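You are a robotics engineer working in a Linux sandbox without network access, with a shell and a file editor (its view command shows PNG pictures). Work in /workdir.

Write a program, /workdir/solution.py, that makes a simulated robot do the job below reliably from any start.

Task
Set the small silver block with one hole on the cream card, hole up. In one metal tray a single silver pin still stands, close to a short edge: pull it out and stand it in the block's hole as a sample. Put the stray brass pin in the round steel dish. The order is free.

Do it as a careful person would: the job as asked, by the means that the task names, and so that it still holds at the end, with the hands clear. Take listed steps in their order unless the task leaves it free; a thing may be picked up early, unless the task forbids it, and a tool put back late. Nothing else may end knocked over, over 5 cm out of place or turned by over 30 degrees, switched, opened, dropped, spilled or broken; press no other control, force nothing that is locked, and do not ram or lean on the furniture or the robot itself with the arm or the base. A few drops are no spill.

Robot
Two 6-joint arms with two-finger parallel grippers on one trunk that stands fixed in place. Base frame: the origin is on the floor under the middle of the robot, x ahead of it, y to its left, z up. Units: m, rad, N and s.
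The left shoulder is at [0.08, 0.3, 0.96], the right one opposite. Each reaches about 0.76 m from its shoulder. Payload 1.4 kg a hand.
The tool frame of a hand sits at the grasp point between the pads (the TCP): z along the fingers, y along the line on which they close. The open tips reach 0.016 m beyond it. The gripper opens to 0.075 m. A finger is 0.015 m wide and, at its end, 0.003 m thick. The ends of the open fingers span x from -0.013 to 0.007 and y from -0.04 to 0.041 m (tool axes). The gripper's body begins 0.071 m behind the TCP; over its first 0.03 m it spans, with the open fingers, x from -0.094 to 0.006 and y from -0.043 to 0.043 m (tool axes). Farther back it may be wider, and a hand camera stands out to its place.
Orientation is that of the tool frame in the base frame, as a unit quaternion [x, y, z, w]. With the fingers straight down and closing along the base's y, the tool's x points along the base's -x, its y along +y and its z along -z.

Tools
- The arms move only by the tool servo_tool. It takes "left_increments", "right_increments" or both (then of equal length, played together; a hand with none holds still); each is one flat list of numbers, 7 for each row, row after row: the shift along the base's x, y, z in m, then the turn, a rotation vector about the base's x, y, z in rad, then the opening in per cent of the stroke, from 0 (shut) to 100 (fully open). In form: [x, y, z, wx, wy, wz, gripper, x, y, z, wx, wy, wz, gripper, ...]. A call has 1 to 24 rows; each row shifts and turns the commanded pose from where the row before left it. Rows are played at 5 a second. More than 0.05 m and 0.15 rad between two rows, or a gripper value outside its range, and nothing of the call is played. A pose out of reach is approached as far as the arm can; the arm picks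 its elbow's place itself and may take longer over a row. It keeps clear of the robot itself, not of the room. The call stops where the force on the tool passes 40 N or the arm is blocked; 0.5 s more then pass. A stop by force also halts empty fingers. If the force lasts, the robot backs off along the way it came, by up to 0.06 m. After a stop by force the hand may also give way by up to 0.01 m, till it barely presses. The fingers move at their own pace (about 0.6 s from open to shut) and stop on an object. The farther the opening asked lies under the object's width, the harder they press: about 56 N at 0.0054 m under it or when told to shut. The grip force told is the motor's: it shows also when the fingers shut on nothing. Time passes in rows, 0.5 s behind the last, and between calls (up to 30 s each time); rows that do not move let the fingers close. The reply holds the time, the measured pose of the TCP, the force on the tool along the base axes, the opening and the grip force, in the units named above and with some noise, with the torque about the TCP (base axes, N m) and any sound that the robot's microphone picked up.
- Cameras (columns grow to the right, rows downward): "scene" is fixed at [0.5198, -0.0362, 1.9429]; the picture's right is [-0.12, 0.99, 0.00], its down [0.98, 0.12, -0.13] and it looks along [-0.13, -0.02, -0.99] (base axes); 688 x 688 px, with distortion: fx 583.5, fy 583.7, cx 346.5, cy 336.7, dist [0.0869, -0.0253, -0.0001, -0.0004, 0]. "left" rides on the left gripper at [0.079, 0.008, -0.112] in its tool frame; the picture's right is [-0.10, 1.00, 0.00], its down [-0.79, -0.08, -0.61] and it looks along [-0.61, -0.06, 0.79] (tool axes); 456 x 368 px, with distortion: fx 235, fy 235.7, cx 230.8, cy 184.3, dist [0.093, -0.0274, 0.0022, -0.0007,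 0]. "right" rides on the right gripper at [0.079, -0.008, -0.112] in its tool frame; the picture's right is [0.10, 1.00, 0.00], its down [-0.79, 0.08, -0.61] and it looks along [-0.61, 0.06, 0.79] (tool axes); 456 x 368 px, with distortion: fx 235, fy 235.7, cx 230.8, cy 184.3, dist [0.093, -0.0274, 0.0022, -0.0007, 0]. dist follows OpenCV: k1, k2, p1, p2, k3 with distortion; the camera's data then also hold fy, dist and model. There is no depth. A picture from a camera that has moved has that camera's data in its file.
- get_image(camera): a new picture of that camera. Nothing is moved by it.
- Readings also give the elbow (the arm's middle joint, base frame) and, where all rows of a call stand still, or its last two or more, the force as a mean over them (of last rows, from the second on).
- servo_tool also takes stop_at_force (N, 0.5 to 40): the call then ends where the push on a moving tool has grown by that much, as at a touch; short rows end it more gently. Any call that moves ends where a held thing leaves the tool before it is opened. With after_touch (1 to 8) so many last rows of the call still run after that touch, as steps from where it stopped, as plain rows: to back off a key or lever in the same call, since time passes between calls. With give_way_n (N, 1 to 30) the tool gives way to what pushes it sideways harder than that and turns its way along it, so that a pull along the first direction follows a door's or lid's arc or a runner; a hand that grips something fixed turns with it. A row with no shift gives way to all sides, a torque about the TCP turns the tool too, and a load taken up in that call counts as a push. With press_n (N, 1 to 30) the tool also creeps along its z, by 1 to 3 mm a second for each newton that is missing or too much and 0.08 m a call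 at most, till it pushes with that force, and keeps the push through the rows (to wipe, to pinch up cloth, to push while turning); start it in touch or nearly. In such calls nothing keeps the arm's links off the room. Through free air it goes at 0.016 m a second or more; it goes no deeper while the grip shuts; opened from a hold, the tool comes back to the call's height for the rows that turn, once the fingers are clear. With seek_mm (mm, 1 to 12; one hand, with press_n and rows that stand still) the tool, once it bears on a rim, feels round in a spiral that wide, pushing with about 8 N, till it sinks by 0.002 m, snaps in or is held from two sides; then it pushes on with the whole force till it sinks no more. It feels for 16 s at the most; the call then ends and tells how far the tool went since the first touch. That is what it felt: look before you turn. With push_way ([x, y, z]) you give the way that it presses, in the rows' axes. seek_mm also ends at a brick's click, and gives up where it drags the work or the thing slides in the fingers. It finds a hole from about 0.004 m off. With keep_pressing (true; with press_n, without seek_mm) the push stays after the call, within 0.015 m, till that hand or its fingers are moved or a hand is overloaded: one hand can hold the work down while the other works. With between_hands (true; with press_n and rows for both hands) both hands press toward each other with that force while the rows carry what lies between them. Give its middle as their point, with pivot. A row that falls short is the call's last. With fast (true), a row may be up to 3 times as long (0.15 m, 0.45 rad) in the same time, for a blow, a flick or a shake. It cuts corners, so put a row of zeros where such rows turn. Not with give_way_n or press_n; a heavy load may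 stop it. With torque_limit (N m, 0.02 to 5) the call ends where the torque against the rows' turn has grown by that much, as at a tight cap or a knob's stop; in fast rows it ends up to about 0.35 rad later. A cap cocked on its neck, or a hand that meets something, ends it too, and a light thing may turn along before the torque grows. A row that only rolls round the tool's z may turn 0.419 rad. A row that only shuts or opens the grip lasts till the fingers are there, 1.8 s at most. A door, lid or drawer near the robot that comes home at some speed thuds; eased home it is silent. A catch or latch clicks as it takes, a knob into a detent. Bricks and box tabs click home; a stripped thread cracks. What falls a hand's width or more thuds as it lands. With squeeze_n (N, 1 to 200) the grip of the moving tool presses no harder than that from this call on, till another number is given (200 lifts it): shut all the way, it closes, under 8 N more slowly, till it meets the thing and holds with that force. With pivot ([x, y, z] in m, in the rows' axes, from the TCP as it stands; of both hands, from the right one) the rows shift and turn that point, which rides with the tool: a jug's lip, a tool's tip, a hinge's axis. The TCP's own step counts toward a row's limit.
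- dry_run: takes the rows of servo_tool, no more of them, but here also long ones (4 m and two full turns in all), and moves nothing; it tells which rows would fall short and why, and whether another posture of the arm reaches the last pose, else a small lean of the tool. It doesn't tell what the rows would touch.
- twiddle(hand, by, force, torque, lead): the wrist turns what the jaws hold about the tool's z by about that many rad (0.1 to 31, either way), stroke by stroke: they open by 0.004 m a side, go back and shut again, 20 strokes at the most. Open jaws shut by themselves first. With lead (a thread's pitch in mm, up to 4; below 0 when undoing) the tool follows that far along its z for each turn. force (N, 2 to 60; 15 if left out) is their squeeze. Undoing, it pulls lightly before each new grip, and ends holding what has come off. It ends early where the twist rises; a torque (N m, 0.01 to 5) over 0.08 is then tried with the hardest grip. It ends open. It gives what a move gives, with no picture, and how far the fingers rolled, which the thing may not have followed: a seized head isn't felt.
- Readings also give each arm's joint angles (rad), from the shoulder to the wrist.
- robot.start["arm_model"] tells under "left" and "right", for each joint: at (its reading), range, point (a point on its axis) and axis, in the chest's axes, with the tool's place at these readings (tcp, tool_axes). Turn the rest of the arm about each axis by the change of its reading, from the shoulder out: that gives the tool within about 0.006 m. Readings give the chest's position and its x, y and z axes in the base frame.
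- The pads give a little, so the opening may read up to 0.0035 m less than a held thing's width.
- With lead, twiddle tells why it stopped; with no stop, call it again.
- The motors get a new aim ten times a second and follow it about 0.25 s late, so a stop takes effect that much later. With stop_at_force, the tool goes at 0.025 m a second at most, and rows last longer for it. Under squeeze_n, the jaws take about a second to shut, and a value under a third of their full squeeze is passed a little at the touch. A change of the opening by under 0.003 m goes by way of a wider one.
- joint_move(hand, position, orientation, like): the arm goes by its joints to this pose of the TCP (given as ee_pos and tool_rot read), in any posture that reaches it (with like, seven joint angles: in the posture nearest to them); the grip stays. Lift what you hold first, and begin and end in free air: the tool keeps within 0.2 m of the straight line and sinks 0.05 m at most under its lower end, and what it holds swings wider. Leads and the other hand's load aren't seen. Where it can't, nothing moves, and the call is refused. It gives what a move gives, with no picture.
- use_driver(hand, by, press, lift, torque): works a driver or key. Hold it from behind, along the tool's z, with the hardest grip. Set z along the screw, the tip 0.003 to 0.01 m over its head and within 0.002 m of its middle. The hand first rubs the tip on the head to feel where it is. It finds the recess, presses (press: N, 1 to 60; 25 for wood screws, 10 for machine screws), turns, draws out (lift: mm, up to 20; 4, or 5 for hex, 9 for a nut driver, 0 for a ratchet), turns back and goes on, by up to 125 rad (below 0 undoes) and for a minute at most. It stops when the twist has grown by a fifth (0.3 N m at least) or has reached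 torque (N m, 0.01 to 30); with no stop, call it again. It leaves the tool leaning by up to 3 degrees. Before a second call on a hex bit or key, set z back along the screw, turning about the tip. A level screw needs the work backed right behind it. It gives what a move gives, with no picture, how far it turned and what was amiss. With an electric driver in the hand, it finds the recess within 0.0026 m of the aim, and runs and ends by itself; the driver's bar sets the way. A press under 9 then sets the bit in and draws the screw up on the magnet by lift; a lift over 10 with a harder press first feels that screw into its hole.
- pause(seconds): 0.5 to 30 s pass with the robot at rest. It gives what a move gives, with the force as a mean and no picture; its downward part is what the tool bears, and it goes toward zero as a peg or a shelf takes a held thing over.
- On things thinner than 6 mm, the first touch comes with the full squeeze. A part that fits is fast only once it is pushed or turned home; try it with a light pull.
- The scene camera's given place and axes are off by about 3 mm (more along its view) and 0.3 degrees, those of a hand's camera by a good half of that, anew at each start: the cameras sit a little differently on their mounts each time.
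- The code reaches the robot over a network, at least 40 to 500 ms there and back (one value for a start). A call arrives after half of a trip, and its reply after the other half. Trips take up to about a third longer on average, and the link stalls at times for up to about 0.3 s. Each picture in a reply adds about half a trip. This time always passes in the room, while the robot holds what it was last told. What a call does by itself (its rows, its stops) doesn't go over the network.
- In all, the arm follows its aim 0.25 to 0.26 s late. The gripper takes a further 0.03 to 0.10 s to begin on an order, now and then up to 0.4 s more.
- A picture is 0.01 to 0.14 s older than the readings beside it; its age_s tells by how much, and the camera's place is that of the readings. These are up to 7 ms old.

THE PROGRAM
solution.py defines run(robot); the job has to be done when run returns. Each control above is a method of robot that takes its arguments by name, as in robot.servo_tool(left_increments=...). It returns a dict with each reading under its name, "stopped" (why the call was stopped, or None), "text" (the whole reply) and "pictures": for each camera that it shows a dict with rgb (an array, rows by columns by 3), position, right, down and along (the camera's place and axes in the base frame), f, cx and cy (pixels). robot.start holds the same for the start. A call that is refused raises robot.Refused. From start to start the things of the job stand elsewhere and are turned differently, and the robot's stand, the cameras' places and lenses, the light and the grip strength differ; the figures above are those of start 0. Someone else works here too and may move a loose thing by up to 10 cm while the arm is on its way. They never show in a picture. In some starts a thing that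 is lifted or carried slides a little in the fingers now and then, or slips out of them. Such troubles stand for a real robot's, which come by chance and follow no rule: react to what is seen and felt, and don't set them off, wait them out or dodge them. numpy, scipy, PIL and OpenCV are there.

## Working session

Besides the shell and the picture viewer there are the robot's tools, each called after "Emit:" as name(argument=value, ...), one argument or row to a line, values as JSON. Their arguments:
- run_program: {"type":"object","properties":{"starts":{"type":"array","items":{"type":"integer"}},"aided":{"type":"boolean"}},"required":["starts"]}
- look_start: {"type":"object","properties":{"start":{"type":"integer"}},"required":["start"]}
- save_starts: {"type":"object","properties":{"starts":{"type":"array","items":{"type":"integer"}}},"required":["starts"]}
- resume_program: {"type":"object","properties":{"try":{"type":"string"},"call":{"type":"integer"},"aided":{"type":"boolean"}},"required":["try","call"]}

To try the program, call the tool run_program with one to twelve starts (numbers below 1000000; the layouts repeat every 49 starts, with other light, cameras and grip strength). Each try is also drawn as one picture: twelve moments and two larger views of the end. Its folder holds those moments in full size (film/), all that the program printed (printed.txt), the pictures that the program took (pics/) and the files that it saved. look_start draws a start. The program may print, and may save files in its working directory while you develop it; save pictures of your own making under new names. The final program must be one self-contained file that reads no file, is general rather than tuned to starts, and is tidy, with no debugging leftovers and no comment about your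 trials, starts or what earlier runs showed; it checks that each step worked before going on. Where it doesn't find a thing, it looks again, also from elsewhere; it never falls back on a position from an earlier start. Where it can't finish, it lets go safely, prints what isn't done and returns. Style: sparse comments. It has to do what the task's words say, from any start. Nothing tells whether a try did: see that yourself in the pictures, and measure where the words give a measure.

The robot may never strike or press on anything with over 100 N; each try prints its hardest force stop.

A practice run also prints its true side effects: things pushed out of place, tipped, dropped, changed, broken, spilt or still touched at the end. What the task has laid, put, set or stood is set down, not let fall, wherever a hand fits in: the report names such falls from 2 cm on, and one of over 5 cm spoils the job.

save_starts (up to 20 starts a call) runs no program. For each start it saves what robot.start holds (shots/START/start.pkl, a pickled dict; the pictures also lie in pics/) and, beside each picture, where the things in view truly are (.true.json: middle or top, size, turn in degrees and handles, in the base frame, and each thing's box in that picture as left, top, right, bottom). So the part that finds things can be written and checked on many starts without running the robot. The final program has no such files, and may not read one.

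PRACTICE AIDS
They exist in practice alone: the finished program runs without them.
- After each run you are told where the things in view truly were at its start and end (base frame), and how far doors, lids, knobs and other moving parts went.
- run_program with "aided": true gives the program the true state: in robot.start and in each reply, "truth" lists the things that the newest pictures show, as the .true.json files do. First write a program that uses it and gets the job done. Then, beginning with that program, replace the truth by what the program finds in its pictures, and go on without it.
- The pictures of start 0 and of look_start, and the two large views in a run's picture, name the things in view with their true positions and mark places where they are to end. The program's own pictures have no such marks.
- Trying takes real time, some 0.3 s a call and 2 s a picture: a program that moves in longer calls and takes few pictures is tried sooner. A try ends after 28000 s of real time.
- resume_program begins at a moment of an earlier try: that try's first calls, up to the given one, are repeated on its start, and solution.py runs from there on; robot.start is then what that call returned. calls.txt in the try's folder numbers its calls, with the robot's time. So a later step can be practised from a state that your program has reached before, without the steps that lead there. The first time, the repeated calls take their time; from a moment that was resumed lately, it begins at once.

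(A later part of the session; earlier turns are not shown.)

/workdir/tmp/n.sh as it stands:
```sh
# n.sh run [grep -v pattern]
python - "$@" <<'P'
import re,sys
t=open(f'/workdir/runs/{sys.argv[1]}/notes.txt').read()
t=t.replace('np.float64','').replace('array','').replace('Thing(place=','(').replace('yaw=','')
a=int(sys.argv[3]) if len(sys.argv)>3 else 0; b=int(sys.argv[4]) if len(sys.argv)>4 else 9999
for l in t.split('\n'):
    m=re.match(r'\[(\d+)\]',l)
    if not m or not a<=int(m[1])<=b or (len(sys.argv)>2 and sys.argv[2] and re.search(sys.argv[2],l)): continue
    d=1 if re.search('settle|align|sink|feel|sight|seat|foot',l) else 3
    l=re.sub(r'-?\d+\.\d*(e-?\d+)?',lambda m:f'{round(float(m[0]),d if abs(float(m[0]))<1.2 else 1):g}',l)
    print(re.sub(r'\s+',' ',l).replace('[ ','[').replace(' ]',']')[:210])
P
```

Emit:
run_program(
  starts=[114,122,133,134,135,136,137,138,139,140,141,142],
)

```text
start 114: the program ran to its end; ended at 226 s after 133 calls; force stops 0; side effects: none; picture: runs/021_start114/film.png
truly, at the start (base frame, m): sample stand middle [0.6, -0.364, 0.912], turned -106.0 degrees; route card middle [0.573, -0.133, 0.9], turned -177.0 degrees; sample stand hole top [0.6, -0.364, 0.904], turned -106.0 degrees; brass pin middle [0.634, 0.05, 0.922], turned 0.0 degrees; steel dish middle [0.613, 0.329, 0.918], turned 112.0 degrees; oily pin middle [0.6, 0.324, 0.907], turned -155.0 degrees; oily pin middle [0.627, 0.335, 0.907], turned -161.0 degrees; outfeed pin tray middle [0.654, 0.02, 0.909], turned -90.0 degrees
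truly, at the end (base frame, m): sample stand middle [0.576, -0.137, 0.912], turned -73.0 degrees; route card middle [0.573, -0.133, 0.9], turned -177.0 degrees; sample stand hole top [0.576, -0.137, 0.904], turned -73.0 degrees; brass pin middle [0.612, 0.329, 0.907], turned -163.0 degrees; steel dish middle [0.613, 0.329, 0.918], turned 112.0 degrees

start 122: the program ran to its end; ended at 258 s after 138 calls; force stops 0; side effects: none; picture: runs/021_start122/film.png
truly, at the start (base frame, m): sample stand middle [0.518, -0.223, 0.912], turned -119.0 degrees; route card middle [0.667, -0.313, 0.9], turned -150.0 degrees; marked pin middle [0.615, -0.132, 0.923], turned -131.0 degrees; sample stand hole top [0.518, -0.223, 0.904], turned -119.0 degrees; brass pin middle [0.63, -0.028, 0.922], turned 0.0 degrees; steel dish middle [0.589, 0.185, 0.918], turned -70.0 degrees; oily pin middle [0.575, 0.18, 0.907], turned 17.0 degrees; oily pin middle [0.602, 0.19, 0.907], turned 23.0 degrees; outfeed pin tray middle [0.65, -0.058, 0.909], turned -90.0 degrees; vee block middle [0.79, 0.472, 0.914], turned -90.0 degrees
truly, at the end (base frame, m): sample stand middle [0.669, -0.312, 0.912], turned 180.0 degrees; route card middle [0.667, -0.313, 0.9], turned -150.0 degrees; marked pin middle [0.669, -0.312, 0.924], turned 160.0 degrees; sample stand hole top [0.669, -0.312, 0.904], turned 180.0 degrees; brass pin middle [0.585, 0.185, 0.907], turned -162.0 degrees; steel dish middle [0.589, 0.185, 0.918], turned -70.0 degrees
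Trouble: the tray is not where it was.

start 133: the program ran to its end; ended at 235 s after 141 calls; force stops 0; side effects: none; picture: runs/021_start133/film.png
truly, at the start (base frame, m): sample stand middle [0.572, -0.281, 0.912], turned 64.0 degrees; route card middle [0.638, -0.176, 0.9], turned -144.0 degrees; marked pin middle [0.565, -0.069, 0.923], turned -131.0 degrees; sample stand hole top [0.572, -0.281, 0.904], turned 64.0 degrees; brass pin middle [0.58, 0.035, 0.922], turned 0.0 degrees; steel dish middle [0.605, 0.286, 0.918], turned 129.0 degrees; oily pin middle [0.594, 0.277, 0.907], turned -138.0 degrees; oily pin middle [0.617, 0.295, 0.907], turned -144.0 degrees; outfeed pin tray middle [0.6, 0.005, 0.909], turned -90.0 degrees
truly, at the end (base frame, m): sample stand middle [0.64, -0.177, 0.912], turned 36.0 degrees; route card middle [0.638, -0.176, 0.9], turned -144.0 degrees; marked pin middle [0.639, -0.177, 0.924], turned 179.0 degrees; sample stand hole top [0.64, -0.177, 0.904], turned 36.0 degrees; brass pin middle [0.602, 0.286, 0.907], turned 38.0 degrees; steel dish middle [0.605, 0.286, 0.918], turned 129.0 degrees

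start 134: the program ran to its end; ended at 243 s after 128 calls; force stops 0; side effects: none; picture: runs/021_start134/film.png
truly, at the start (base frame, m): sample stand middle [0.505, -0.431, 0.912], turned -42.0 degrees; route card middle [0.543, -0.191, 0.9], turned 85.0 degrees; marked pin middle [0.515, -0.093, 0.923], turned -131.0 degrees; sample stand hole top [0.505, -0.431, 0.904], turned -42.0 degrees; brass pin middle [0.53, 0.011, 0.922], turned 0.0 degrees; steel dish middle [0.587, 0.183, 0.918], turned 50.0 degrees; oily pin middle [0.576, 0.192, 0.907], turned 143.0 degrees; oily pin middle [0.599, 0.173, 0.907], turned 137.0 degrees; outfeed pin tray middle [0.55, -0.019, 0.909], turned -90.0 degrees; vee block middle [0.69, 0.511, 0.914], turned -90.0 degrees
truly, at the end (base frame, m): sample stand middle [0.538, -0.194, 0.912], turned -95.0 degrees; route card middle [0.543, -0.191, 0.9], turned 85.0 degrees; marked pin middle [0.537, -0.194, 0.924], turned 135.0 degrees; sample stand hole top [0.538, -0.194, 0.904], turned -95.0 degrees; brass pin middle [0.587, 0.185, 0.907], turned -37.0 degrees; steel dish middle [0.587, 0.183, 0.918], turned 50.0 degrees
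truly, parts that move: start button slides from 0 (shut) to 4 (open) mm: -0 at the start, -0 to -0 on the way, -0 at the end; laser switch turns from 0 (shut) to 90 (open) degrees: 90 at the start, 90 to 90 on the way, 90 at the end; focus button slides from 0 (shut) to 4 (open) mm: -0 at the start, -0 to -0 on the way, -0 at the end; park button slides from 0 (shut) to 4 (open) mm: -0 at the start, -0 to -0 on the way, -0 at the end

start 135: the program ran to its end; ended at 248 s after 123 calls; force stops 0; side effects: none; picture: runs/021_start135/film.png
truly, at the start (base frame, m): sample stand middle [0.446, -0.324, 0.912], turned -53.0 degrees; route card middle [0.463, -0.2, 0.9], turned -177.0 degrees; marked pin middle [0.515, -0.02, 0.923], turned -131.0 degrees; sample stand hole top [0.446, -0.324, 0.904], turned -53.0 degrees; brass pin middle [0.53, 0.084, 0.922], turned 0.0 degrees; steel dish middle [0.546, 0.296, 0.918], turned 29.0 degrees; oily pin middle [0.539, 0.308, 0.907], turned 122.0 degrees; oily pin middle [0.553, 0.283, 0.907], turned 116.0 degrees; outfeed pin tray middle [0.55, 0.054, 0.909], turned -90.0 degrees
truly, at the end (base frame, m): sample stand middle [0.461, -0.205, 0.912], turned 3.0 degrees; route card middle [0.463, -0.2, 0.9], turned -177.0 degrees; marked pin middle [0.461, -0.205, 0.924], turned -110.0 degrees; sample stand hole top [0.461, -0.205, 0.904], turned 3.0 degrees; brass pin middle [0.547, 0.295, 0.907], turned -58.0 degrees; steel dish middle [0.546, 0.296, 0.918], turned 29.0 degrees; oily pin middle [0.539, 0.308, 0.907], turned 122.0 degrees
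truly, parts that move: start button slides from 0 (shut) to 4 (open) mm: -0 at the start, -0 to -0 on the way, -0 at the end; focus button slides from 0 (shut) to 4 (open) mm: -0 at the start, -0 to -0 on the way, -0 at the end; laser switch turns from 0 (shut) to 90 (open) degrees: 90 at the start, 90 to 90 on the way, 90 at the end

start 136: the program ran to its end; ended at 217 s after 120 calls; force stops 0; side effects: none; picture: runs/021_start136/film.png
truly, at the start (base frame, m): sample stand middle [0.479, -0.158, 0.912], turned 90.0 degrees; route card middle [0.595, -0.142, 0.9], turned 168.0 degrees; marked pin middle [0.448, -0.054, 0.923], turned -131.0 degrees; sample stand hole top [0.479, -0.158, 0.904], turned 90.0 degrees; brass pin middle [0.463, 0.05, 0.922], turned 0.0 degrees; steel dish middle [0.487, 0.24, 0.918], turned -142.0 degrees; oily pin middle [0.478, 0.252, 0.907], turned -55.0 degrees; oily pin middle [0.496, 0.229, 0.907], turned -49.0 degrees; outfeed pin tray middle [0.483, 0.02, 0.909], turned -90.0 degrees; vee block middle [0.623, 0.55, 0.914], turned -90.0 degrees
truly, at the end (base frame, m): sample stand middle [0.595, -0.147, 0.912], turned -13.0 degrees; route card middle [0.595, -0.142, 0.9], turned 168.0 degrees; marked pin middle [0.595, -0.146, 0.924], turned 113.0 degrees; sample stand hole top [0.595, -0.147, 0.904], turned -13.0 degrees; brass pin middle [0.487, 0.237, 0.907], turned -49.0 degrees; steel dish middle [0.487, 0.239, 0.918], turned -144.0 degrees; oily pin middle [0.478, 0.251, 0.907], turned -57.0 degrees; vee block middle [0.623, 0.55, 0.914], turned -90.0 degrees; aluminium tag middle [0.608, 0.65, 0.901], turned -93.0 degrees

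start 137: the program ran to its end; ended at 229 s after 129 calls; force stops 0; side effects: none; picture: runs/021_start137/film.png
truly, at the start (base frame, m): sample stand middle [0.659, -0.314, 0.912], turned -23.0 degrees; route card middle [0.683, -0.192, 0.9], turned 84.0 degrees; marked pin middle [0.565, -0.086, 0.923], turned -131.0 degrees; sample stand hole top [0.659, -0.314, 0.904], turned -23.0 degrees; brass pin middle [0.58, 0.018, 0.922], turned 0.0 degrees; steel dish middle [0.547, 0.164, 0.918], turned 35.0 degrees; oily pin middle [0.539, 0.175, 0.907], turned 128.0 degrees; oily pin middle [0.556, 0.152, 0.907], turned 122.0 degrees; outfeed pin tray middle [0.6, -0.012, 0.909], turned -90.0 degrees
truly, at the end (base frame, m): sample stand middle [0.684, -0.197, 0.912], turned 10.0 degrees; route card middle [0.683, -0.192, 0.9], turned 84.0 degrees; marked pin middle [0.684, -0.197, 0.924], turned -123.0 degrees; sample stand hole top [0.684, -0.197, 0.904], turned 10.0 degrees; brass pin middle [0.548, 0.164, 0.907], turned 124.0 degrees; steel dish middle [0.547, 0.164, 0.918], turned 35.0 degrees

start 138: the program ran to its end; ended at 255 s after 138 calls; force stops 0; side effects: none; picture: runs/021_start138/film.png
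truly, at the start (base frame, m): sample stand middle [0.53, -0.075, 0.912], turned -102.0 degrees; route card middle [0.559, -0.158, 0.9], turned -159.0 degrees; marked pin middle [0.478, -0.004, 0.923], turned -131.0 degrees; sample stand hole top [0.53, -0.075, 0.904], turned -102.0 degrees; brass pin middle [0.493, 0.1, 0.922], turned 0.0 degrees; steel dish middle [0.528, 0.329, 0.918], turned 116.0 degrees; oily pin middle [0.515, 0.323, 0.907], turned -151.0 degrees; oily pin middle [0.542, 0.336, 0.907], turned -157.0 degrees; outfeed pin tray middle [0.513, 0.07, 0.909], turned -90.0 degrees
truly, at the end (base frame, m): sample stand middle [0.557, -0.158, 0.912], turned -159.0 degrees; route card middle [0.559, -0.158, 0.9], turned -159.0 degrees; marked pin middle [0.556, -0.157, 0.924], turned 161.0 degrees; sample stand hole top [0.557, -0.158, 0.904], turned -159.0 degrees; brass pin middle [0.534, 0.331, 0.907], turned 21.0 degrees; steel dish middle [0.529, 0.331, 0.918], turned 118.0 degrees; oily pin middle [0.516, 0.324, 0.907], turned -149.0 degrees; oily pin middle [0.543, 0.338, 0.907], turned -155.0 degrees

start 139: the program ran to its end; ended at 222 s after 132 calls; force stops 0; side effects: none; picture: runs/021_start139/film.png
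truly, at the start (base frame, m): sample stand middle [0.458, -0.201, 0.912], turned -151.0 degrees; route card middle [0.712, -0.148, 0.9], turned -12.0 degrees; marked pin middle [0.565, -0.066, 0.923], turned -131.0 degrees; sample stand hole top [0.458, -0.201, 0.904], turned -151.0 degrees; brass pin middle [0.58, 0.038, 0.922], turned 0.0 degrees; steel dish middle [0.678, 0.235, 0.918], turned -151.0 degrees; oily pin middle [0.671, 0.248, 0.907], turned -64.0 degrees; oily pin middle [0.685, 0.223, 0.907], turned -58.0 degrees; outfeed pin tray middle [0.6, 0.008, 0.909], turned -90.0 degrees
truly, at the end (base frame, m): sample stand middle [0.709, -0.148, 0.912], turned -167.0 degrees; route card middle [0.712, -0.148, 0.9], turned -12.0 degrees; marked pin middle [0.709, -0.148, 0.924], turned -157.0 degrees; sample stand hole top [0.709, -0.148, 0.904], turned -167.0 degrees; brass pin middle [0.677, 0.236, 0.907], turned 115.0 degrees; steel dish middle [0.678, 0.235, 0.918], turned -151.0 degrees

start 140: the program ran to its end; ended at 225 s after 132 calls; force stops 0; side effects: none; picture: runs/021_start140/film.png
truly, at the start (base frame, m): sample stand middle [0.437, -0.132, 0.912], turned 76.0 degrees; route card middle [0.613, -0.203, 0.9], turned 164.0 degrees; sample stand hole top [0.437, -0.132, 0.904], turned 76.0 degrees; brass pin middle [0.53, 0.056, 0.922], turned 0.0 degrees; steel dish middle [0.465, 0.309, 0.918], turned 95.0 degrees; oily pin middle [0.451, 0.308, 0.907], turned -172.0 degrees; oily pin middle [0.48, 0.31, 0.907], turned -178.0 degrees; outfeed pin tray middle [0.55, 0.026, 0.909], turned -90.0 degrees
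truly, at the end (base frame, m): sample stand middle [0.613, -0.202, 0.912], turned -15.0 degrees; route card middle [0.613, -0.203, 0.9], turned 164.0 degrees; marked pin middle [0.612, -0.202, 0.924], turned 137.0 degrees; sample stand hole top [0.613, -0.202, 0.904], turned -15.0 degrees; brass pin middle [0.469, 0.309, 0.907], turned -178.0 degrees; steel dish middle [0.465, 0.309, 0.918], turned 96.0 degrees; oily pin middle [0.451, 0.307, 0.907], turned -171.0 degrees; oily pin middle [0.481, 0.31, 0.907], turned -177.0 degrees

start 141: the program ran to its end; ended at 217 s after 131 calls; force stops 0; side effects: none; picture: runs/021_start141/film.png
truly, at the start (base frame, m): sample stand middle [0.502, -0.34, 0.912], turned 72.0 degrees; route card middle [0.53, -0.165, 0.9], turned 157.0 degrees; sample stand hole top [0.502, -0.34, 0.904], turned 72.0 degrees; brass pin middle [0.516, 0.05, 0.922], turned 0.0 degrees; steel dish middle [0.511, 0.29, 0.918], turned -173.0 degrees; oily pin middle [0.509, 0.305, 0.907], turned -86.0 degrees; oily pin middle [0.513, 0.276, 0.907], turned -80.0 degrees
truly, at the end (base frame, m): sample stand middle [0.529, -0.167, 0.912], turned -23.0 degrees; route card middle [0.53, -0.165, 0.9], turned 157.0 degrees; sample stand hole top [0.529, -0.167, 0.904], turned -23.0 degrees; brass pin middle [0.511, 0.288, 0.907], turned -73.0 degrees; steel dish middle [0.511, 0.29, 0.918], turned -173.0 degrees; oily pin middle [0.509, 0.305, 0.907], turned -86.0 degrees; oily pin middle [0.513, 0.276, 0.907], turned -80.0 degrees

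start 142: the program ran to its end; ended at 214 s after 125 calls; force stops 0; side effects: none; picture: runs/021_start142/film.png
truly, at the start (base frame, m): sample stand middle [0.414, -0.282, 0.912], turned -105.0 degrees; route card middle [0.605, -0.161, 0.9], turned 10.0 degrees; marked pin middle [0.515, -0.059, 0.923], turned -131.0 degrees; sample stand hole top [0.414, -0.282, 0.904], turned -105.0 degrees; brass pin middle [0.53, 0.045, 0.922], turned 0.0 degrees; steel dish middle [0.537, 0.255, 0.918], turned 134.0 degrees; oily pin middle [0.527, 0.245, 0.907], turned -133.0 degrees; oily pin middle [0.548, 0.265, 0.907], turned -139.0 degrees; outfeed pin tray middle [0.55, 0.015, 0.909], turned -90.0 degrees
truly, at the end (base frame, m): sample stand middle [0.605, -0.163, 0.912], turned -170.0 degrees; route card middle [0.605, -0.161, 0.9], turned 10.0 degrees; marked pin middle [0.605, -0.162, 0.924], turned 140.0 degrees; sample stand hole top [0.605, -0.163, 0.904], turned -170.0 degrees; brass pin middle [0.537, 0.258, 0.907], turned -138.0 degrees; steel dish middle [0.537, 0.255, 0.918], turned 134.0 degrees
```

```bash
cd /workdir && python tmp/sum.py 021 | cut -c1-1000
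```

```text
start114 NOMOUNT 0,0,0; NOMOUNT 0,0,0; m2,-0,-0; pin -0,1; dish 0,-0; NOMOUNT 0,0,0; m-0,2,0; pin 0.19/0.07; tilt 48; feel n=8 from 1.9,-0.5 to -3.2,-0.1,-2.3 show 0.0 seat -7 -10 -12 -15 -18; empty 0.0; block 0,3
start122 m-2,0,3; pin 1,-0; dish 2,5; m1,-1,-0; pin 0.18/0.06; tilt 38; [50] TROUBLE the tray is not where it was; pin 0.17/0.07; tilt 38; feel n=9 from 9.3,-0.5 to -1.6,0.1,-1.6 show 0.0 seat -1 -2 -5 -11 -14 -16 -18; block -1,0; empty 0.0
start133 m-0,1,1; pin 0,0; dish 1,3; NOMOUNT 0,0,0; m-0,2,1; pin 0.19/0.07; tilt 36; feel n=15 from 6.8,-0.2 to -3.9,0.1,-2.7 show 0.0 seat -10 -14 -20; block -2,-0; empty 0.0
start134 m1,0,-0; pin 1,1; dish -0,0; m-3,2,3; pin 0.20/0.08; tilt 28; feel n=12 from 12.1,1.0 to -0.2,0.0,-2.2 show 0.0 seat -3 -9 -16 -20; block 1,3
start135 m-4,1,2; pin 0,0; dish 2,-2; m-2,2,-2; pin 0.23/0.07; tilt 28; feel n=11 from 8.6,0.9 to -2.0,-0.6,-0.5 show 0.0 seat -1 -3 -9 -13 -17 -19; block -1,2
start136 m-3,-1,3; pin 0,0; dish -1,1; m-2,-0,-0; pin 0.20/0.10; tilt 28; feel n=10 from 9.6,0.2 to -1.4,-0.1,-1.0 show 0.0 seat -4 -9 -15 -20; block -3,2
start137 NOMOUNT 0,0,0; m1,1,-2; pin 0,1; dish 2,1; m2,0,0; pin 0.18/0.07; tilt 46; feel n=12 from 11.0,-0.2 to -2.4,-0.1,-3.9 show 0.0 seat -9 -17; block -1,3
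start138 m-4,1,2; pin 0,1; dish 1,2; m-1,2,-0; pin 0.19/0.10; tilt 36; feel n=13 from 9.4,-0.1 to -2.9,-0.0,-2.5 show 0.0 seat -5 -7 -9 -10 -16 -20; block -1,2
start139 m-3,0,1; pin -1,1; dish 3,2; m1,1,-2; pin 0.19/0.06; tilt 30; feel n=14 from 10.5,0.8 to -2.3,-0.1,-0.3 show 0.0 seat -2 -4 -9 -13 -17; block -5,5
start140 NOMOUNT 0,0,0; NOMOUNT 0,0,0; m0,-1,2; pin 0,0; dish 0,1; m2,-0,-0; pin 0.17/0.06; tilt 28; feel n=13 from 6.8,-0.7 to -2.1,0.2,-1.4 show 0.0 seat -2 -8 -12 -16 -19; block -2,0
start141 NOMOUNT 0,0,0; m1,3,-0; pin 1,0; dish 0,-2; m0,0,1; pin 0.18/0.07; tilt 28; feel n=11 from 7.9,-0.7 to -1.6,0.1,-1.8 show 0.0 seat -2 -6 -13 -20; block -1,-1
start142 m2,2,-2; pin 1,0; dish 1,1; m-0,3,1; pin 0.21/0.08; tilt 28; feel n=11 from 5.6,0.1 to -2.8,-0.3,-1.4 show 0.0 seat -2 -4 -10 -16 -20; block -1,-0
```

```bash
cd /workdir && cp -r src tmp/src_021; sh tmp/n.sh 021_start122 'lying|survey|mount|sink' 10 72 | cut -c1-70; for r in 017_start117 020_start122; do sh tmp/n.sh $r 'lying|mount|sink|survey' | grep -B4 -A1 STOPPED | cut -c1-100; done; python - <<'E'
import pickle
for r in ('017_start117','020_start122'):
    S,L=pickle.load(open(f'/workdir/runs/{r}/log.pkl','rb'))
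    for i,(n,kw,rep) in enumerate(L):
        if rep['stopped']: print(r,i+1,rep['stopped'],[ (x[2].get('time'),len(x[1].get('right_increments',[]))//7, x[2].get('right_ee_pos')) for x in L[i-3:i+1]], rep['text'][-200:])
E
```

```text
[11] sight 281 True [0.5 0.1 -0.1]
[11] grip True 2.1 58
[13] moving 1.2
[14] sight 246 True [0.4 2.5 -0.2]
[14] confirm pin [0.669 -0.251 0]
[15] settle [1 -2 -2.3]
[16] sight 89 False [0.2 -4.2 0.4]
[17] settle [0.3 -0.7 -4.3]
[18] settle [-0.7 -0.6 -4.2]
[19] settle [0 -0.2 1.5]
[22] width 38.8
[24] leaning 0.165
[27] confirm dish [2.1 5.1 0]
[28] settle [-0.2 -0.7 9.3]
[29] settle [-1.2 0.4 1.9]
[41] sight 269 True [7.5 0.5 -0.4]
[43] sight 296 True [0.1 2 -0.2]
[43] pin? (np.int64(3), np.int64(1)) [0.056 0.058 0.062 0.184] [0.201 
[43] tilt 38
[45] sight 254 True [-0.3 0.2 -0.3]
[46] settle [-0.4 -0.4 -1.2]
[47] sight 208 True [0.5 -1.1 0.4]
[48] settle [-1.2 -0.2 0.7]
[49] settle [-0.1 0.2 3.5]
[50] sight 181 True [26.5 -0.2 -0.1]
[50] TROUBLE the tray is not where it was
[58] sight 272 True [-0.2 -1 -0.1]
[60] sight 297 True [-0.1 2.1 0.1]
[60] pin? (np.int64(3), np.int64(1)) [0.062 0.062 0.069 0.168] [0.202 
[60] tilt 38
[62] sight 259 True [-0 0.4 -0.4]
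[63] settle [-0.9 0.4 -5.2]
[64] settle [-0.6 0.1 1.1]
[65] sight 192 False [0.2 -1.3 0.4]
[66] settle [-0.5 0.2 1.8]
[67] sight 191 True [0.5 -0.2 -0.1]
[67] confirm tray [0 0 0]
[68] width 4.6
[69] sight 203 True [-0.3 1.9 -0.4]
[69] foot [19.1 -0.8 31.2]
[118] settle [0.3 -0.5 2.3]
[119] settle [-2 1.1 -0.5]
[120] width 39.8
[122] lifted [5 -3.2 20.1]
[123] STOPPED time: 211.3
[123] TROUBLE the right hand has lost its hold
[225] settle [-0.1 1.7 -1.4]
[226] settle [-0 0.9 -2.8]
[227] width 39.8
[229] lifted [-2.4 -0.98 15.5]
[230] STOPPED time: 418.4
[230] TROUBLE the right hand has lost its hold
017_start117 123 stopped in row 3 (right hand): the held thing left the tool; the commanded pose is now the measured one [(205.2, 2, [0.4387, -0.4931, 0.9201]), (208.3, 12, [0.4393, -0.4928, 0.9206]), (210.1, 6, [0.4421, -0.4949, 0.9396]), (211.3, 24, [0.4562, -0.4883, 0.9525])] n: [-0.0002, 0.0, 0.9601]
chest axes: [[1.0, 0.0001, 0.0], [-0.0001, 1.0, 0.0], [0.0, 0.0, 1.0]]
stopped in row 3 (right hand): the held thing left the tool; the commanded pose is now the measured one
020_start122 230 stopped in row 12 (right hand): the held thing left the tool; the commanded pose is now the measured one [(410.3, 2, [0.5122, -0.2288, 0.9253]), (413.4, 12, [0.5124, -0.2282, 0.9259]), (415.3, 6, [0.51, -0.2283, 0.9382]), (418.4, 17, [0.6148, -0.278, 0.9653])] sition: [-0.0002, 0.0001, 0.96]
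chest axes: [[1.0, 0.0, 0.0], [0.0, 1.0, 0.0], [0.0, 0.0, 1.0]]
stopped in row 12 (right hand): the held thing left the tool; the commanded pose is now the measured one
```

Emit:
run_program(
  starts=[143,144,145,146,200,201,202,203,204,205,206,207],
)

```text
start 143: the program ran to its end; ended at 241 s after 130 calls; force stops 0; side effects: none; picture: runs/022_start143/film.png
truly, at the start (base frame, m): sample stand middle [0.405, -0.249, 0.912], turned -141.0 degrees; route card middle [0.574, -0.198, 0.9], turned 89.0 degrees; sample stand hole top [0.405, -0.249, 0.904], turned -141.0 degrees; brass pin middle [0.53, 0.049, 0.922], turned 0.0 degrees; steel dish middle [0.615, 0.324, 0.918], turned 91.0 degrees; oily pin middle [0.601, 0.324, 0.907], turned -176.0 degrees; oily pin middle [0.63, 0.324, 0.907], turned 178.0 degrees; outfeed pin tray middle [0.55, 0.019, 0.909], turned -90.0 degrees; start button middle [0.695, -0.712, 0.962], slid to -0.0 (shut 0.0, open 0.004)
truly, at the end (base frame, m): sample stand middle [0.576, -0.195, 0.912], turned -91.0 degrees; route card middle [0.574, -0.198, 0.9], turned 89.0 degrees; sample stand hole top [0.576, -0.195, 0.904], turned -91.0 degrees; brass pin middle [0.616, 0.327, 0.907], turned 2.0 degrees; steel dish middle [0.615, 0.324, 0.918], turned 91.0 degrees
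truly, parts that move: start button slides from 0 (shut) to 4 (open) mm: -0 at the start, -0 to -0 on the way, -0 at the end

start 144: the program ran to its end; ended at 226 s after 136 calls; force stops 0; side effects: none; picture: runs/022_start144/film.png
truly, at the start (base frame, m): sample stand middle [0.647, -0.298, 0.912], turned -135.0 degrees; route card middle [0.465, -0.219, 0.9], turned 14.0 degrees; marked pin middle [0.515, -0.12, 0.923], turned -131.0 degrees; sample stand hole top [0.647, -0.298, 0.904], turned -135.0 degrees; brass pin middle [0.53, -0.016, 0.922], turned 0.0 degrees; steel dish middle [0.436, 0.129, 0.918], turned 16.0 degrees; oily pin middle [0.432, 0.143, 0.907], turned 108.0 degrees; oily pin middle [0.44, 0.115, 0.907], turned 103.0 degrees; outfeed pin tray middle [0.55, -0.046, 0.909], turned -90.0 degrees
truly, at the end (base frame, m): sample stand middle [0.465, -0.221, 0.912], turned -166.0 degrees; route card middle [0.465, -0.219, 0.9], turned 14.0 degrees; marked pin middle [0.465, -0.221, 0.924], turned 176.0 degrees; sample stand hole top [0.465, -0.221, 0.904], turned -166.0 degrees; brass pin middle [0.438, 0.127, 0.907], turned 107.0 degrees; steel dish middle [0.436, 0.129, 0.918], turned 15.0 degrees

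start 145: the program ran to its end; ended at 224 s after 136 calls; force stops 0; side effects: none; picture: runs/022_start145/film.png
truly, at the start (base frame, m): sample stand middle [0.508, -0.335, 0.912], turned -25.0 degrees; route card middle [0.617, -0.221, 0.9], turned -159.0 degrees; marked pin middle [0.515, -0.036, 0.923], turned -131.0 degrees; sample stand hole top [0.508, -0.335, 0.904], turned -25.0 degrees; brass pin middle [0.53, 0.068, 0.922], turned 0.0 degrees; steel dish middle [0.538, 0.261, 0.918], turned -175.0 degrees; oily pin middle [0.537, 0.276, 0.907], turned -88.0 degrees; oily pin middle [0.539, 0.247, 0.907], turned -82.0 degrees; outfeed pin tray middle [0.55, 0.038, 0.909], turned -90.0 degrees
truly, at the end (base frame, m): sample stand middle [0.62, -0.224, 0.912], turned 8.0 degrees; route card middle [0.617, -0.221, 0.9], turned -159.0 degrees; marked pin middle [0.62, -0.224, 0.924], turned -133.0 degrees; sample stand hole top [0.62, -0.224, 0.904], turned 8.0 degrees; brass pin middle [0.535, 0.26, 0.907], turned 94.0 degrees; steel dish middle [0.538, 0.261, 0.918], turned -175.0 degrees; oily pin middle [0.537, 0.276, 0.907], turned -88.0 degrees

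start 146: the program ran to its end; ended at 286 s after 142 calls; force stops 0; side effects: none; picture: runs/022_start146/film.png
truly, at the start (base frame, m): sample stand middle [0.513, -0.279, 0.912], turned 174.0 degrees; route card middle [0.687, -0.145, 0.9], turned 167.0 degrees; marked pin middle [0.565, -0.034, 0.923], turned -131.0 degrees; sample stand hole top [0.513, -0.279, 0.904], turned 174.0 degrees; brass pin middle [0.58, 0.07, 0.922], turned 0.0 degrees; steel dish middle [0.642, 0.303, 0.918], turned -104.0 degrees; oily pin middle [0.627, 0.307, 0.907], turned -17.0 degrees; oily pin middle [0.656, 0.3, 0.907], turned -11.0 degrees; outfeed pin tray middle [0.6, 0.04, 0.909], turned -90.0 degrees
truly, at the end (base frame, m): sample stand middle [0.691, -0.152, 0.912], turned -166.0 degrees; route card middle [0.687, -0.145, 0.9], turned 167.0 degrees; marked pin middle [0.691, -0.152, 0.924], turned -136.0 degrees; sample stand hole top [0.691, -0.152, 0.904], turned -166.0 degrees; brass pin middle [0.644, 0.305, 0.907], turned -17.0 degrees; steel dish middle [0.642, 0.303, 0.918], turned -104.0 degrees

start 200: the program ran to its end; ended at 208 s after 122 calls; force stops 0; side effects: none; picture: runs/022_start200/film.png
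truly, at the start (base frame, m): sample stand middle [0.406, -0.155, 0.912], turned 154.0 degrees; route card middle [0.552, -0.17, 0.9], turned -89.0 degrees; marked pin middle [0.554, -0.004, 0.923], turned -131.0 degrees; sample stand hole top [0.406, -0.155, 0.904], turned 154.0 degrees; brass pin middle [0.569, 0.1, 0.922], turned 0.0 degrees; steel dish middle [0.446, 0.202, 0.918], turned -179.0 degrees; oily pin middle [0.446, 0.217, 0.907], turned -92.0 degrees; oily pin middle [0.446, 0.188, 0.907], turned -86.0 degrees; outfeed pin tray middle [0.589, 0.07, 0.909], turned -90.0 degrees
truly, at the end (base frame, m): sample stand middle [0.548, -0.17, 0.912], turned 91.0 degrees; route card middle [0.552, -0.17, 0.9], turned -89.0 degrees; marked pin middle [0.548, -0.17, 0.924], turned 157.0 degrees; sample stand hole top [0.548, -0.17, 0.904], turned 91.0 degrees; brass pin middle [0.448, 0.203, 0.907], turned 95.0 degrees; steel dish middle [0.447, 0.201, 0.918], turned -178.0 degrees; oily pin middle [0.447, 0.217, 0.907], turned -91.0 degrees; oily pin middle [0.447, 0.188, 0.907], turned -86.0 degrees

start 201: the program ran to its end; ended at 248 s after 127 calls; force stops 0; side effects: none; picture: runs/022_start201/film.png
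truly, at the start (base frame, m): sample stand middle [0.512, -0.411, 0.912], turned 118.0 degrees; route card middle [0.707, -0.266, 0.9], turned -54.0 degrees; sample stand hole top [0.512, -0.411, 0.904], turned 118.0 degrees; brass pin middle [0.58, 0.023, 0.922], turned 0.0 degrees; steel dish middle [0.616, 0.254, 0.918], turned 154.0 degrees; oily pin middle [0.61, 0.241, 0.907], turned -113.0 degrees; oily pin middle [0.623, 0.268, 0.907], turned -119.0 degrees; outfeed pin tray middle [0.6, -0.007, 0.909], turned -90.0 degrees
truly, at the end (base frame, m): sample stand middle [0.707, -0.273, 0.912], turned -177.0 degrees; route card middle [0.707, -0.266, 0.9], turned -54.0 degrees; marked pin middle [0.707, -0.273, 0.924], turned -103.0 degrees; sample stand hole top [0.707, -0.273, 0.904], turned -177.0 degrees; brass pin middle [0.619, 0.255, 0.907], turned -110.0 degrees; steel dish middle [0.616, 0.254, 0.918], turned 154.0 degrees
truly, parts that move: start button slides from 0 (shut) to 4 (open) mm: -0 at the start, -0 to -0 on the way, -0 at the end; focus button slides from 0 (shut) to 4 (open) mm: -0 at the start, -0 to -0 on the way, -0 at the end; laser switch turns from 0 (shut) to 90 (open) degrees: 90 at the start, 90 to 90 on the way, 90 at the end; park button slides from 0 (shut) to 4 (open) mm: -0 at the start, -0 to -0 on the way, -0 at the end

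start 202: the program ran to its end; ended at 217 s after 128 calls; force stops 0; side effects: none; picture: runs/022_start202/film.png
truly, at the start (base frame, m): sample stand middle [0.486, -0.245, 0.912], turned 30.0 degrees; route card middle [0.679, -0.275, 0.9], turned -148.0 degrees; marked pin middle [0.515, -0.127, 0.923], turned -131.0 degrees; sample stand hole top [0.486, -0.245, 0.904], turned 30.0 degrees; brass pin middle [0.53, -0.023, 0.922], turned 0.0 degrees; steel dish middle [0.637, 0.207, 0.918], turned -28.0 degrees; oily pin middle [0.63, 0.194, 0.907], turned 59.0 degrees; oily pin middle [0.644, 0.219, 0.907], turned 65.0 degrees; outfeed pin tray middle [0.55, -0.053, 0.909], turned -90.0 degrees; vee block middle [0.69, 0.477, 0.914], turned -90.0 degrees
truly, at the end (base frame, m): sample stand middle [0.679, -0.28, 0.912], turned 2.0 degrees; route card middle [0.679, -0.275, 0.9], turned -148.0 degrees; marked pin middle [0.679, -0.28, 0.924], turned -173.0 degrees; sample stand hole top [0.679, -0.28, 0.904], turned 2.0 degrees; brass pin middle [0.641, 0.208, 0.907], turned 65.0 degrees; steel dish middle [0.637, 0.207, 0.918], turned -28.0 degrees

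start 203: the program ran to its end; ended at 212 s after 126 calls; force stops 0; side effects: none; picture: runs/022_start203/film.png
truly, at the start (base frame, m): sample stand middle [0.507, -0.226, 0.912], turned 172.0 degrees; route card middle [0.426, -0.112, 0.9], turned 124.0 degrees; marked pin middle [0.476, -0.004, 0.923], turned -131.0 degrees; sample stand hole top [0.507, -0.226, 0.904], turned 172.0 degrees; brass pin middle [0.491, 0.1, 0.922], turned 0.0 degrees; steel dish middle [0.518, 0.313, 0.918], turned 131.0 degrees; oily pin middle [0.507, 0.304, 0.907], turned -136.0 degrees; oily pin middle [0.529, 0.323, 0.907], turned -142.0 degrees; outfeed pin tray middle [0.511, 0.07, 0.909], turned -90.0 degrees
truly, at the end (base frame, m): sample stand middle [0.428, -0.117, 0.912], turned 123.0 degrees; route card middle [0.426, -0.112, 0.9], turned 124.0 degrees; marked pin middle [0.428, -0.117, 0.924], turned 154.0 degrees; sample stand hole top [0.428, -0.117, 0.904], turned 123.0 degrees; brass pin middle [0.52, 0.315, 0.907], turned -139.0 degrees; steel dish middle [0.519, 0.313, 0.918], turned 130.0 degrees; oily pin middle [0.508, 0.304, 0.907], turned -137.0 degrees; oily pin middle [0.53, 0.323, 0.907], turned -143.0 degrees

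start 204: the program ran to its end; ended at 220 s after 127 calls; force stops 0; side effects: none; picture: runs/022_start204/film.png
truly, at the start (base frame, m): sample stand middle [0.523, -0.423, 0.912], turned 20.0 degrees; route card middle [0.671, -0.229, 0.9], turned 125.0 degrees; marked pin middle [0.565, -0.081, 0.923], turned -131.0 degrees; sample stand hole top [0.523, -0.423, 0.904], turned 20.0 degrees; brass pin middle [0.58, 0.023, 0.922], turned 0.0 degrees; steel dish middle [0.665, 0.271, 0.918], turned -79.0 degrees; oily pin middle [0.65, 0.268, 0.907], turned 8.0 degrees; oily pin middle [0.679, 0.274, 0.907], turned 14.0 degrees; outfeed pin tray middle [0.6, -0.007, 0.909], turned -90.0 degrees
truly, at the end (base frame, m): sample stand middle [0.671, -0.233, 0.912], turned 6.0 degrees; route card middle [0.671, -0.229, 0.9], turned 125.0 degrees; sample stand hole top [0.671, -0.233, 0.904], turned 6.0 degrees; brass pin middle [0.662, 0.272, 0.907], turned 12.0 degrees; steel dish middle [0.665, 0.271, 0.918], turned -79.0 degrees
truly, parts that move: start button slides from 0 (shut) to 4 (open) mm: -0 at the start, -0 to -0 on the way, -0 at the end; focus button slides from 0 (shut) to 4 (open) mm: -0 at the start, -0 to -0 on the way, -0 at the end; laser switch turns from 0 (shut) to 90 (open) degrees: 90 at the start, 90 to 90 on the way, 90 at the end; park button slides from 0 (shut) to 4 (open) mm: -0 at the start, -0 to -0 on the way, -0 at the end; lamp switch turns from 0 (shut) to 90 (open) degrees: 90 at the start, 90 to 90 on the way, 90 at the end

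start 205: the program ran to its end; ended at 321 s after 187 calls; force stops 0; side effects: none; picture: runs/022_start205/film.png
truly, at the start (base frame, m): sample stand middle [0.608, -0.38, 0.912], turned -47.0 degrees; route card middle [0.611, -0.227, 0.9], turned -158.0 degrees; marked pin middle [0.515, -0.105, 0.923], turned -131.0 degrees; sample stand hole top [0.608, -0.38, 0.904], turned -47.0 degrees; brass pin middle [0.53, -0.001, 0.922], turned 0.0 degrees; steel dish middle [0.561, 0.153, 0.918], turned 69.0 degrees; oily pin middle [0.548, 0.158, 0.907], turned 161.0 degrees; oily pin middle [0.575, 0.147, 0.907], turned 156.0 degrees; outfeed pin tray middle [0.55, -0.031, 0.909], turned -90.0 degrees; vee block middle [0.69, 0.499, 0.914], turned -90.0 degrees
truly, at the end (base frame, m): sample stand middle [0.609, -0.23, 0.912], turned 22.0 degrees; route card middle [0.611, -0.227, 0.9], turned -158.0 degrees; marked pin middle [0.608, -0.23, 0.924], turned -92.0 degrees; sample stand hole top [0.609, -0.23, 0.904], turned 22.0 degrees; brass pin middle [0.561, 0.152, 0.907], turned -24.0 degrees; steel dish middle [0.561, 0.153, 0.918], turned 69.0 degrees

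start 206: the program ran to its end; ended at 243 s after 150 calls; force stops 0; side effects: none; picture: runs/022_start206/film.png
truly, at the start (base frame, m): sample stand middle [0.456, -0.219, 0.912], turned -151.0 degrees; route card middle [0.653, -0.226, 0.9], turned 37.0 degrees; marked pin middle [0.545, -0.104, 0.923], turned -131.0 degrees; sample stand hole top [0.456, -0.219, 0.904], turned -151.0 degrees; brass pin middle [0.56, 0.0, 0.922], turned 0.0 degrees; steel dish middle [0.459, 0.218, 0.918], turned 89.0 degrees; oily pin middle [0.445, 0.218, 0.907], turned -178.0 degrees; oily pin middle [0.474, 0.218, 0.907], turned 176.0 degrees; outfeed pin tray middle [0.58, -0.03, 0.909], turned -90.0 degrees
truly, at the end (base frame, m): sample stand middle [0.652, -0.222, 0.912], turned -172.0 degrees; route card middle [0.653, -0.226, 0.9], turned 37.0 degrees; marked pin middle [0.652, -0.222, 0.924], turned -162.0 degrees; sample stand hole top [0.652, -0.222, 0.904], turned -172.0 degrees; brass pin middle [0.464, 0.218, 0.907], turned 177.0 degrees; steel dish middle [0.46, 0.22, 0.918], turned 91.0 degrees; oily pin middle [0.446, 0.219, 0.907], turned -176.0 degrees; oily pin middle [0.473, 0.216, 0.907], turned 0.0 degrees
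Trouble: the left hand has missed its grip.

start 207: the program ran to its end; ended at 359 s after 216 calls; force stops 0; side effects: dish was pushed out of place; picture: runs/022_start207/film.png
truly, at the start (base frame, m): sample stand middle [0.527, -0.307, 0.912], turned 113.0 degrees; route card middle [0.651, -0.266, 0.9], turned -138.0 degrees; marked pin middle [0.565, -0.094, 0.923], turned -131.0 degrees; sample stand hole top [0.527, -0.307, 0.904], turned 113.0 degrees; brass pin middle [0.58, 0.01, 0.922], turned 0.0 degrees; steel dish middle [0.678, 0.191, 0.918], turned -43.0 degrees; oily pin middle [0.668, 0.18, 0.907], turned 44.0 degrees; oily pin middle [0.688, 0.201, 0.907], turned 50.0 degrees; outfeed pin tray middle [0.6, -0.02, 0.909], turned -90.0 degrees
truly, at the end (base frame, m): sample stand middle [0.65, -0.268, 0.912], turned -176.0 degrees; route card middle [0.651, -0.266, 0.9], turned -138.0 degrees; marked pin middle [0.649, -0.269, 0.924], turned -82.0 degrees; sample stand hole top [0.65, -0.268, 0.904], turned -176.0 degrees; brass pin middle [0.651, 0.117, 0.907], turned 42.0 degrees; steel dish middle [0.649, 0.125, 0.918], turned -53.0 degrees
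truly, parts that move: start button slides from 0 (shut) to 4 (open) mm: -0 at the start, -0 to -0 on the way, -0 at the end; laser switch turns from 0 (shut) to 90 (open) degrees: 90 at the start, 90 to 90 on the way, 90 at the end
Trouble: the dish is not where it was.
Trouble: the dish is not where it was.
```

```bash
cd /workdir && python tmp/sum.py 022 | cut -c1-1000
```

```text
start143 m0,0,-3; pin 0,1; dish -0,4; m3,0,-4; pin 0.19/0.07; tilt 28; feel n=13 from 5.7,-0.0 to -0.7,0.0,0.3 show 0.0 seat -3 -8 -12 -16 -19; block -2,-1
start144 NOMOUNT 0,0,0; m1,1,1; pin 1,1; dish 2,2; m-2,-1,1; pin 0.19/0.08; tilt 42; feel n=11 from 8.0,-0.2 to -0.8,0.3,-2.2 show 0.0 seat -6 -10 -15 -21; empty 0.0; block -1,-1
start145 m-1,1,0; pin -0,1; dish -3,-2; m-1,1,0; pin 0.19/0.05; tilt 28; feel n=12 from 6.0,-0.6 to -1.9,0.3,-1.1 show 0.0 seat -3 -10 -16 -21; block 2,0
start146 m2,1,-0; pin 0,0; dish 2,2; m1,1,2; pin 0.25/0.06; tilt 36; feel n=11 from 10.3,-0.6 to 0.4,0.4,-0.6 show 0.0 seat -2 -8 -12 -16 -20; block -1,2
start200 m1,-1,0; pin 0,1; dish 3,-3; m1,-0,0; pin 0.11/0.07; tilt 36; feel n=10 from 10.2,-0.4 to -1.5,0.0,-1.5 show 0.0 seat -4 -12 -19; block -1,2
start201 m0,-1,1; pin -1,-1; dish -4,1; m-1,0,2; pin 0.14/0.08; tilt 34; feel n=11 from 3.5,-0.1 to -0.2,-0.1,-1.3 show 0.2 seat -2 -8 -14 -21; block -1,3
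start202 m-3,0,1; pin -0,-0; dish -3,-1; m1,1,1; pin 0.19/0.10; tilt 28; feel n=13 from 9.0,0.0 to -2.2,-0.1,-0.9 show 0.0 seat -4 -10 -14 -20; block -1,3
start203 m3,-1,-2; pin 0,-0; dish 3,4; NOMOUNT 0,0,0; m0,-1,-0; pin 0.21/0.06; tilt 28; feel n=12 from 7.7,-0.5 to -2.3,0.3,-2.6 show 0.0 seat -9 -13 -18; block -2,3
start204 m0,-0,1; pin 0,1; dish 6,2; m2,0,0; pin 0.18/0.09; tilt 32; feel n=9 from 9.1,-0.1 to 0.2,-0.7,-0.7 show 0.0 seat -3 -9 -13 -20; empty 0.0; block -4,4; empty 0.0
start205 m0,1,-2; pin 1,1; dish 2,2; NOMOUNT 0,0,0; m-0,1,2; pin 0.20/0.09; tilt 42; feel n=14 from 15.1,-0.9 to -0.8,-0.4,-2.0 show 0.0 seat -0 -1 -1 -1; feel n=15 from 16.4,0.6 to -0.7,0.8,-2.0 show 0.0 seat -1 -2 -6 -15 -19; block -2,-1
start206 m3,1,0; pin -0,1; [20] TROUBLE the left hand has missed its grip; pin 0,0; dish -3,2; m2,0,-2; pin 0.18/0.08; tilt 28; feel n=10 from 10.8,-0.5 to 0.5,-1.1,-0.8 show 0.0 seat -2 -8 -14 -20; block -2,1
start207 m-1,2,-0; pin -1,1; dish 50,-1; [35] TROUBLE the dish is not where it was; pin -1,1; dish 19,7; [74] TROUBLE the dish is not where it was; pin -1,1; dish 14,40; NOMOUNT 0,0,0; m-2,2,0; pin 0.14/0.07; tilt 34; feel n=10 from 2.5,0.2 to -2.4,0.2,-0.9 show 0.0 seat -1 -2 -7 -10 -13 -14 -19; block 2,3; empty 0.0
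```

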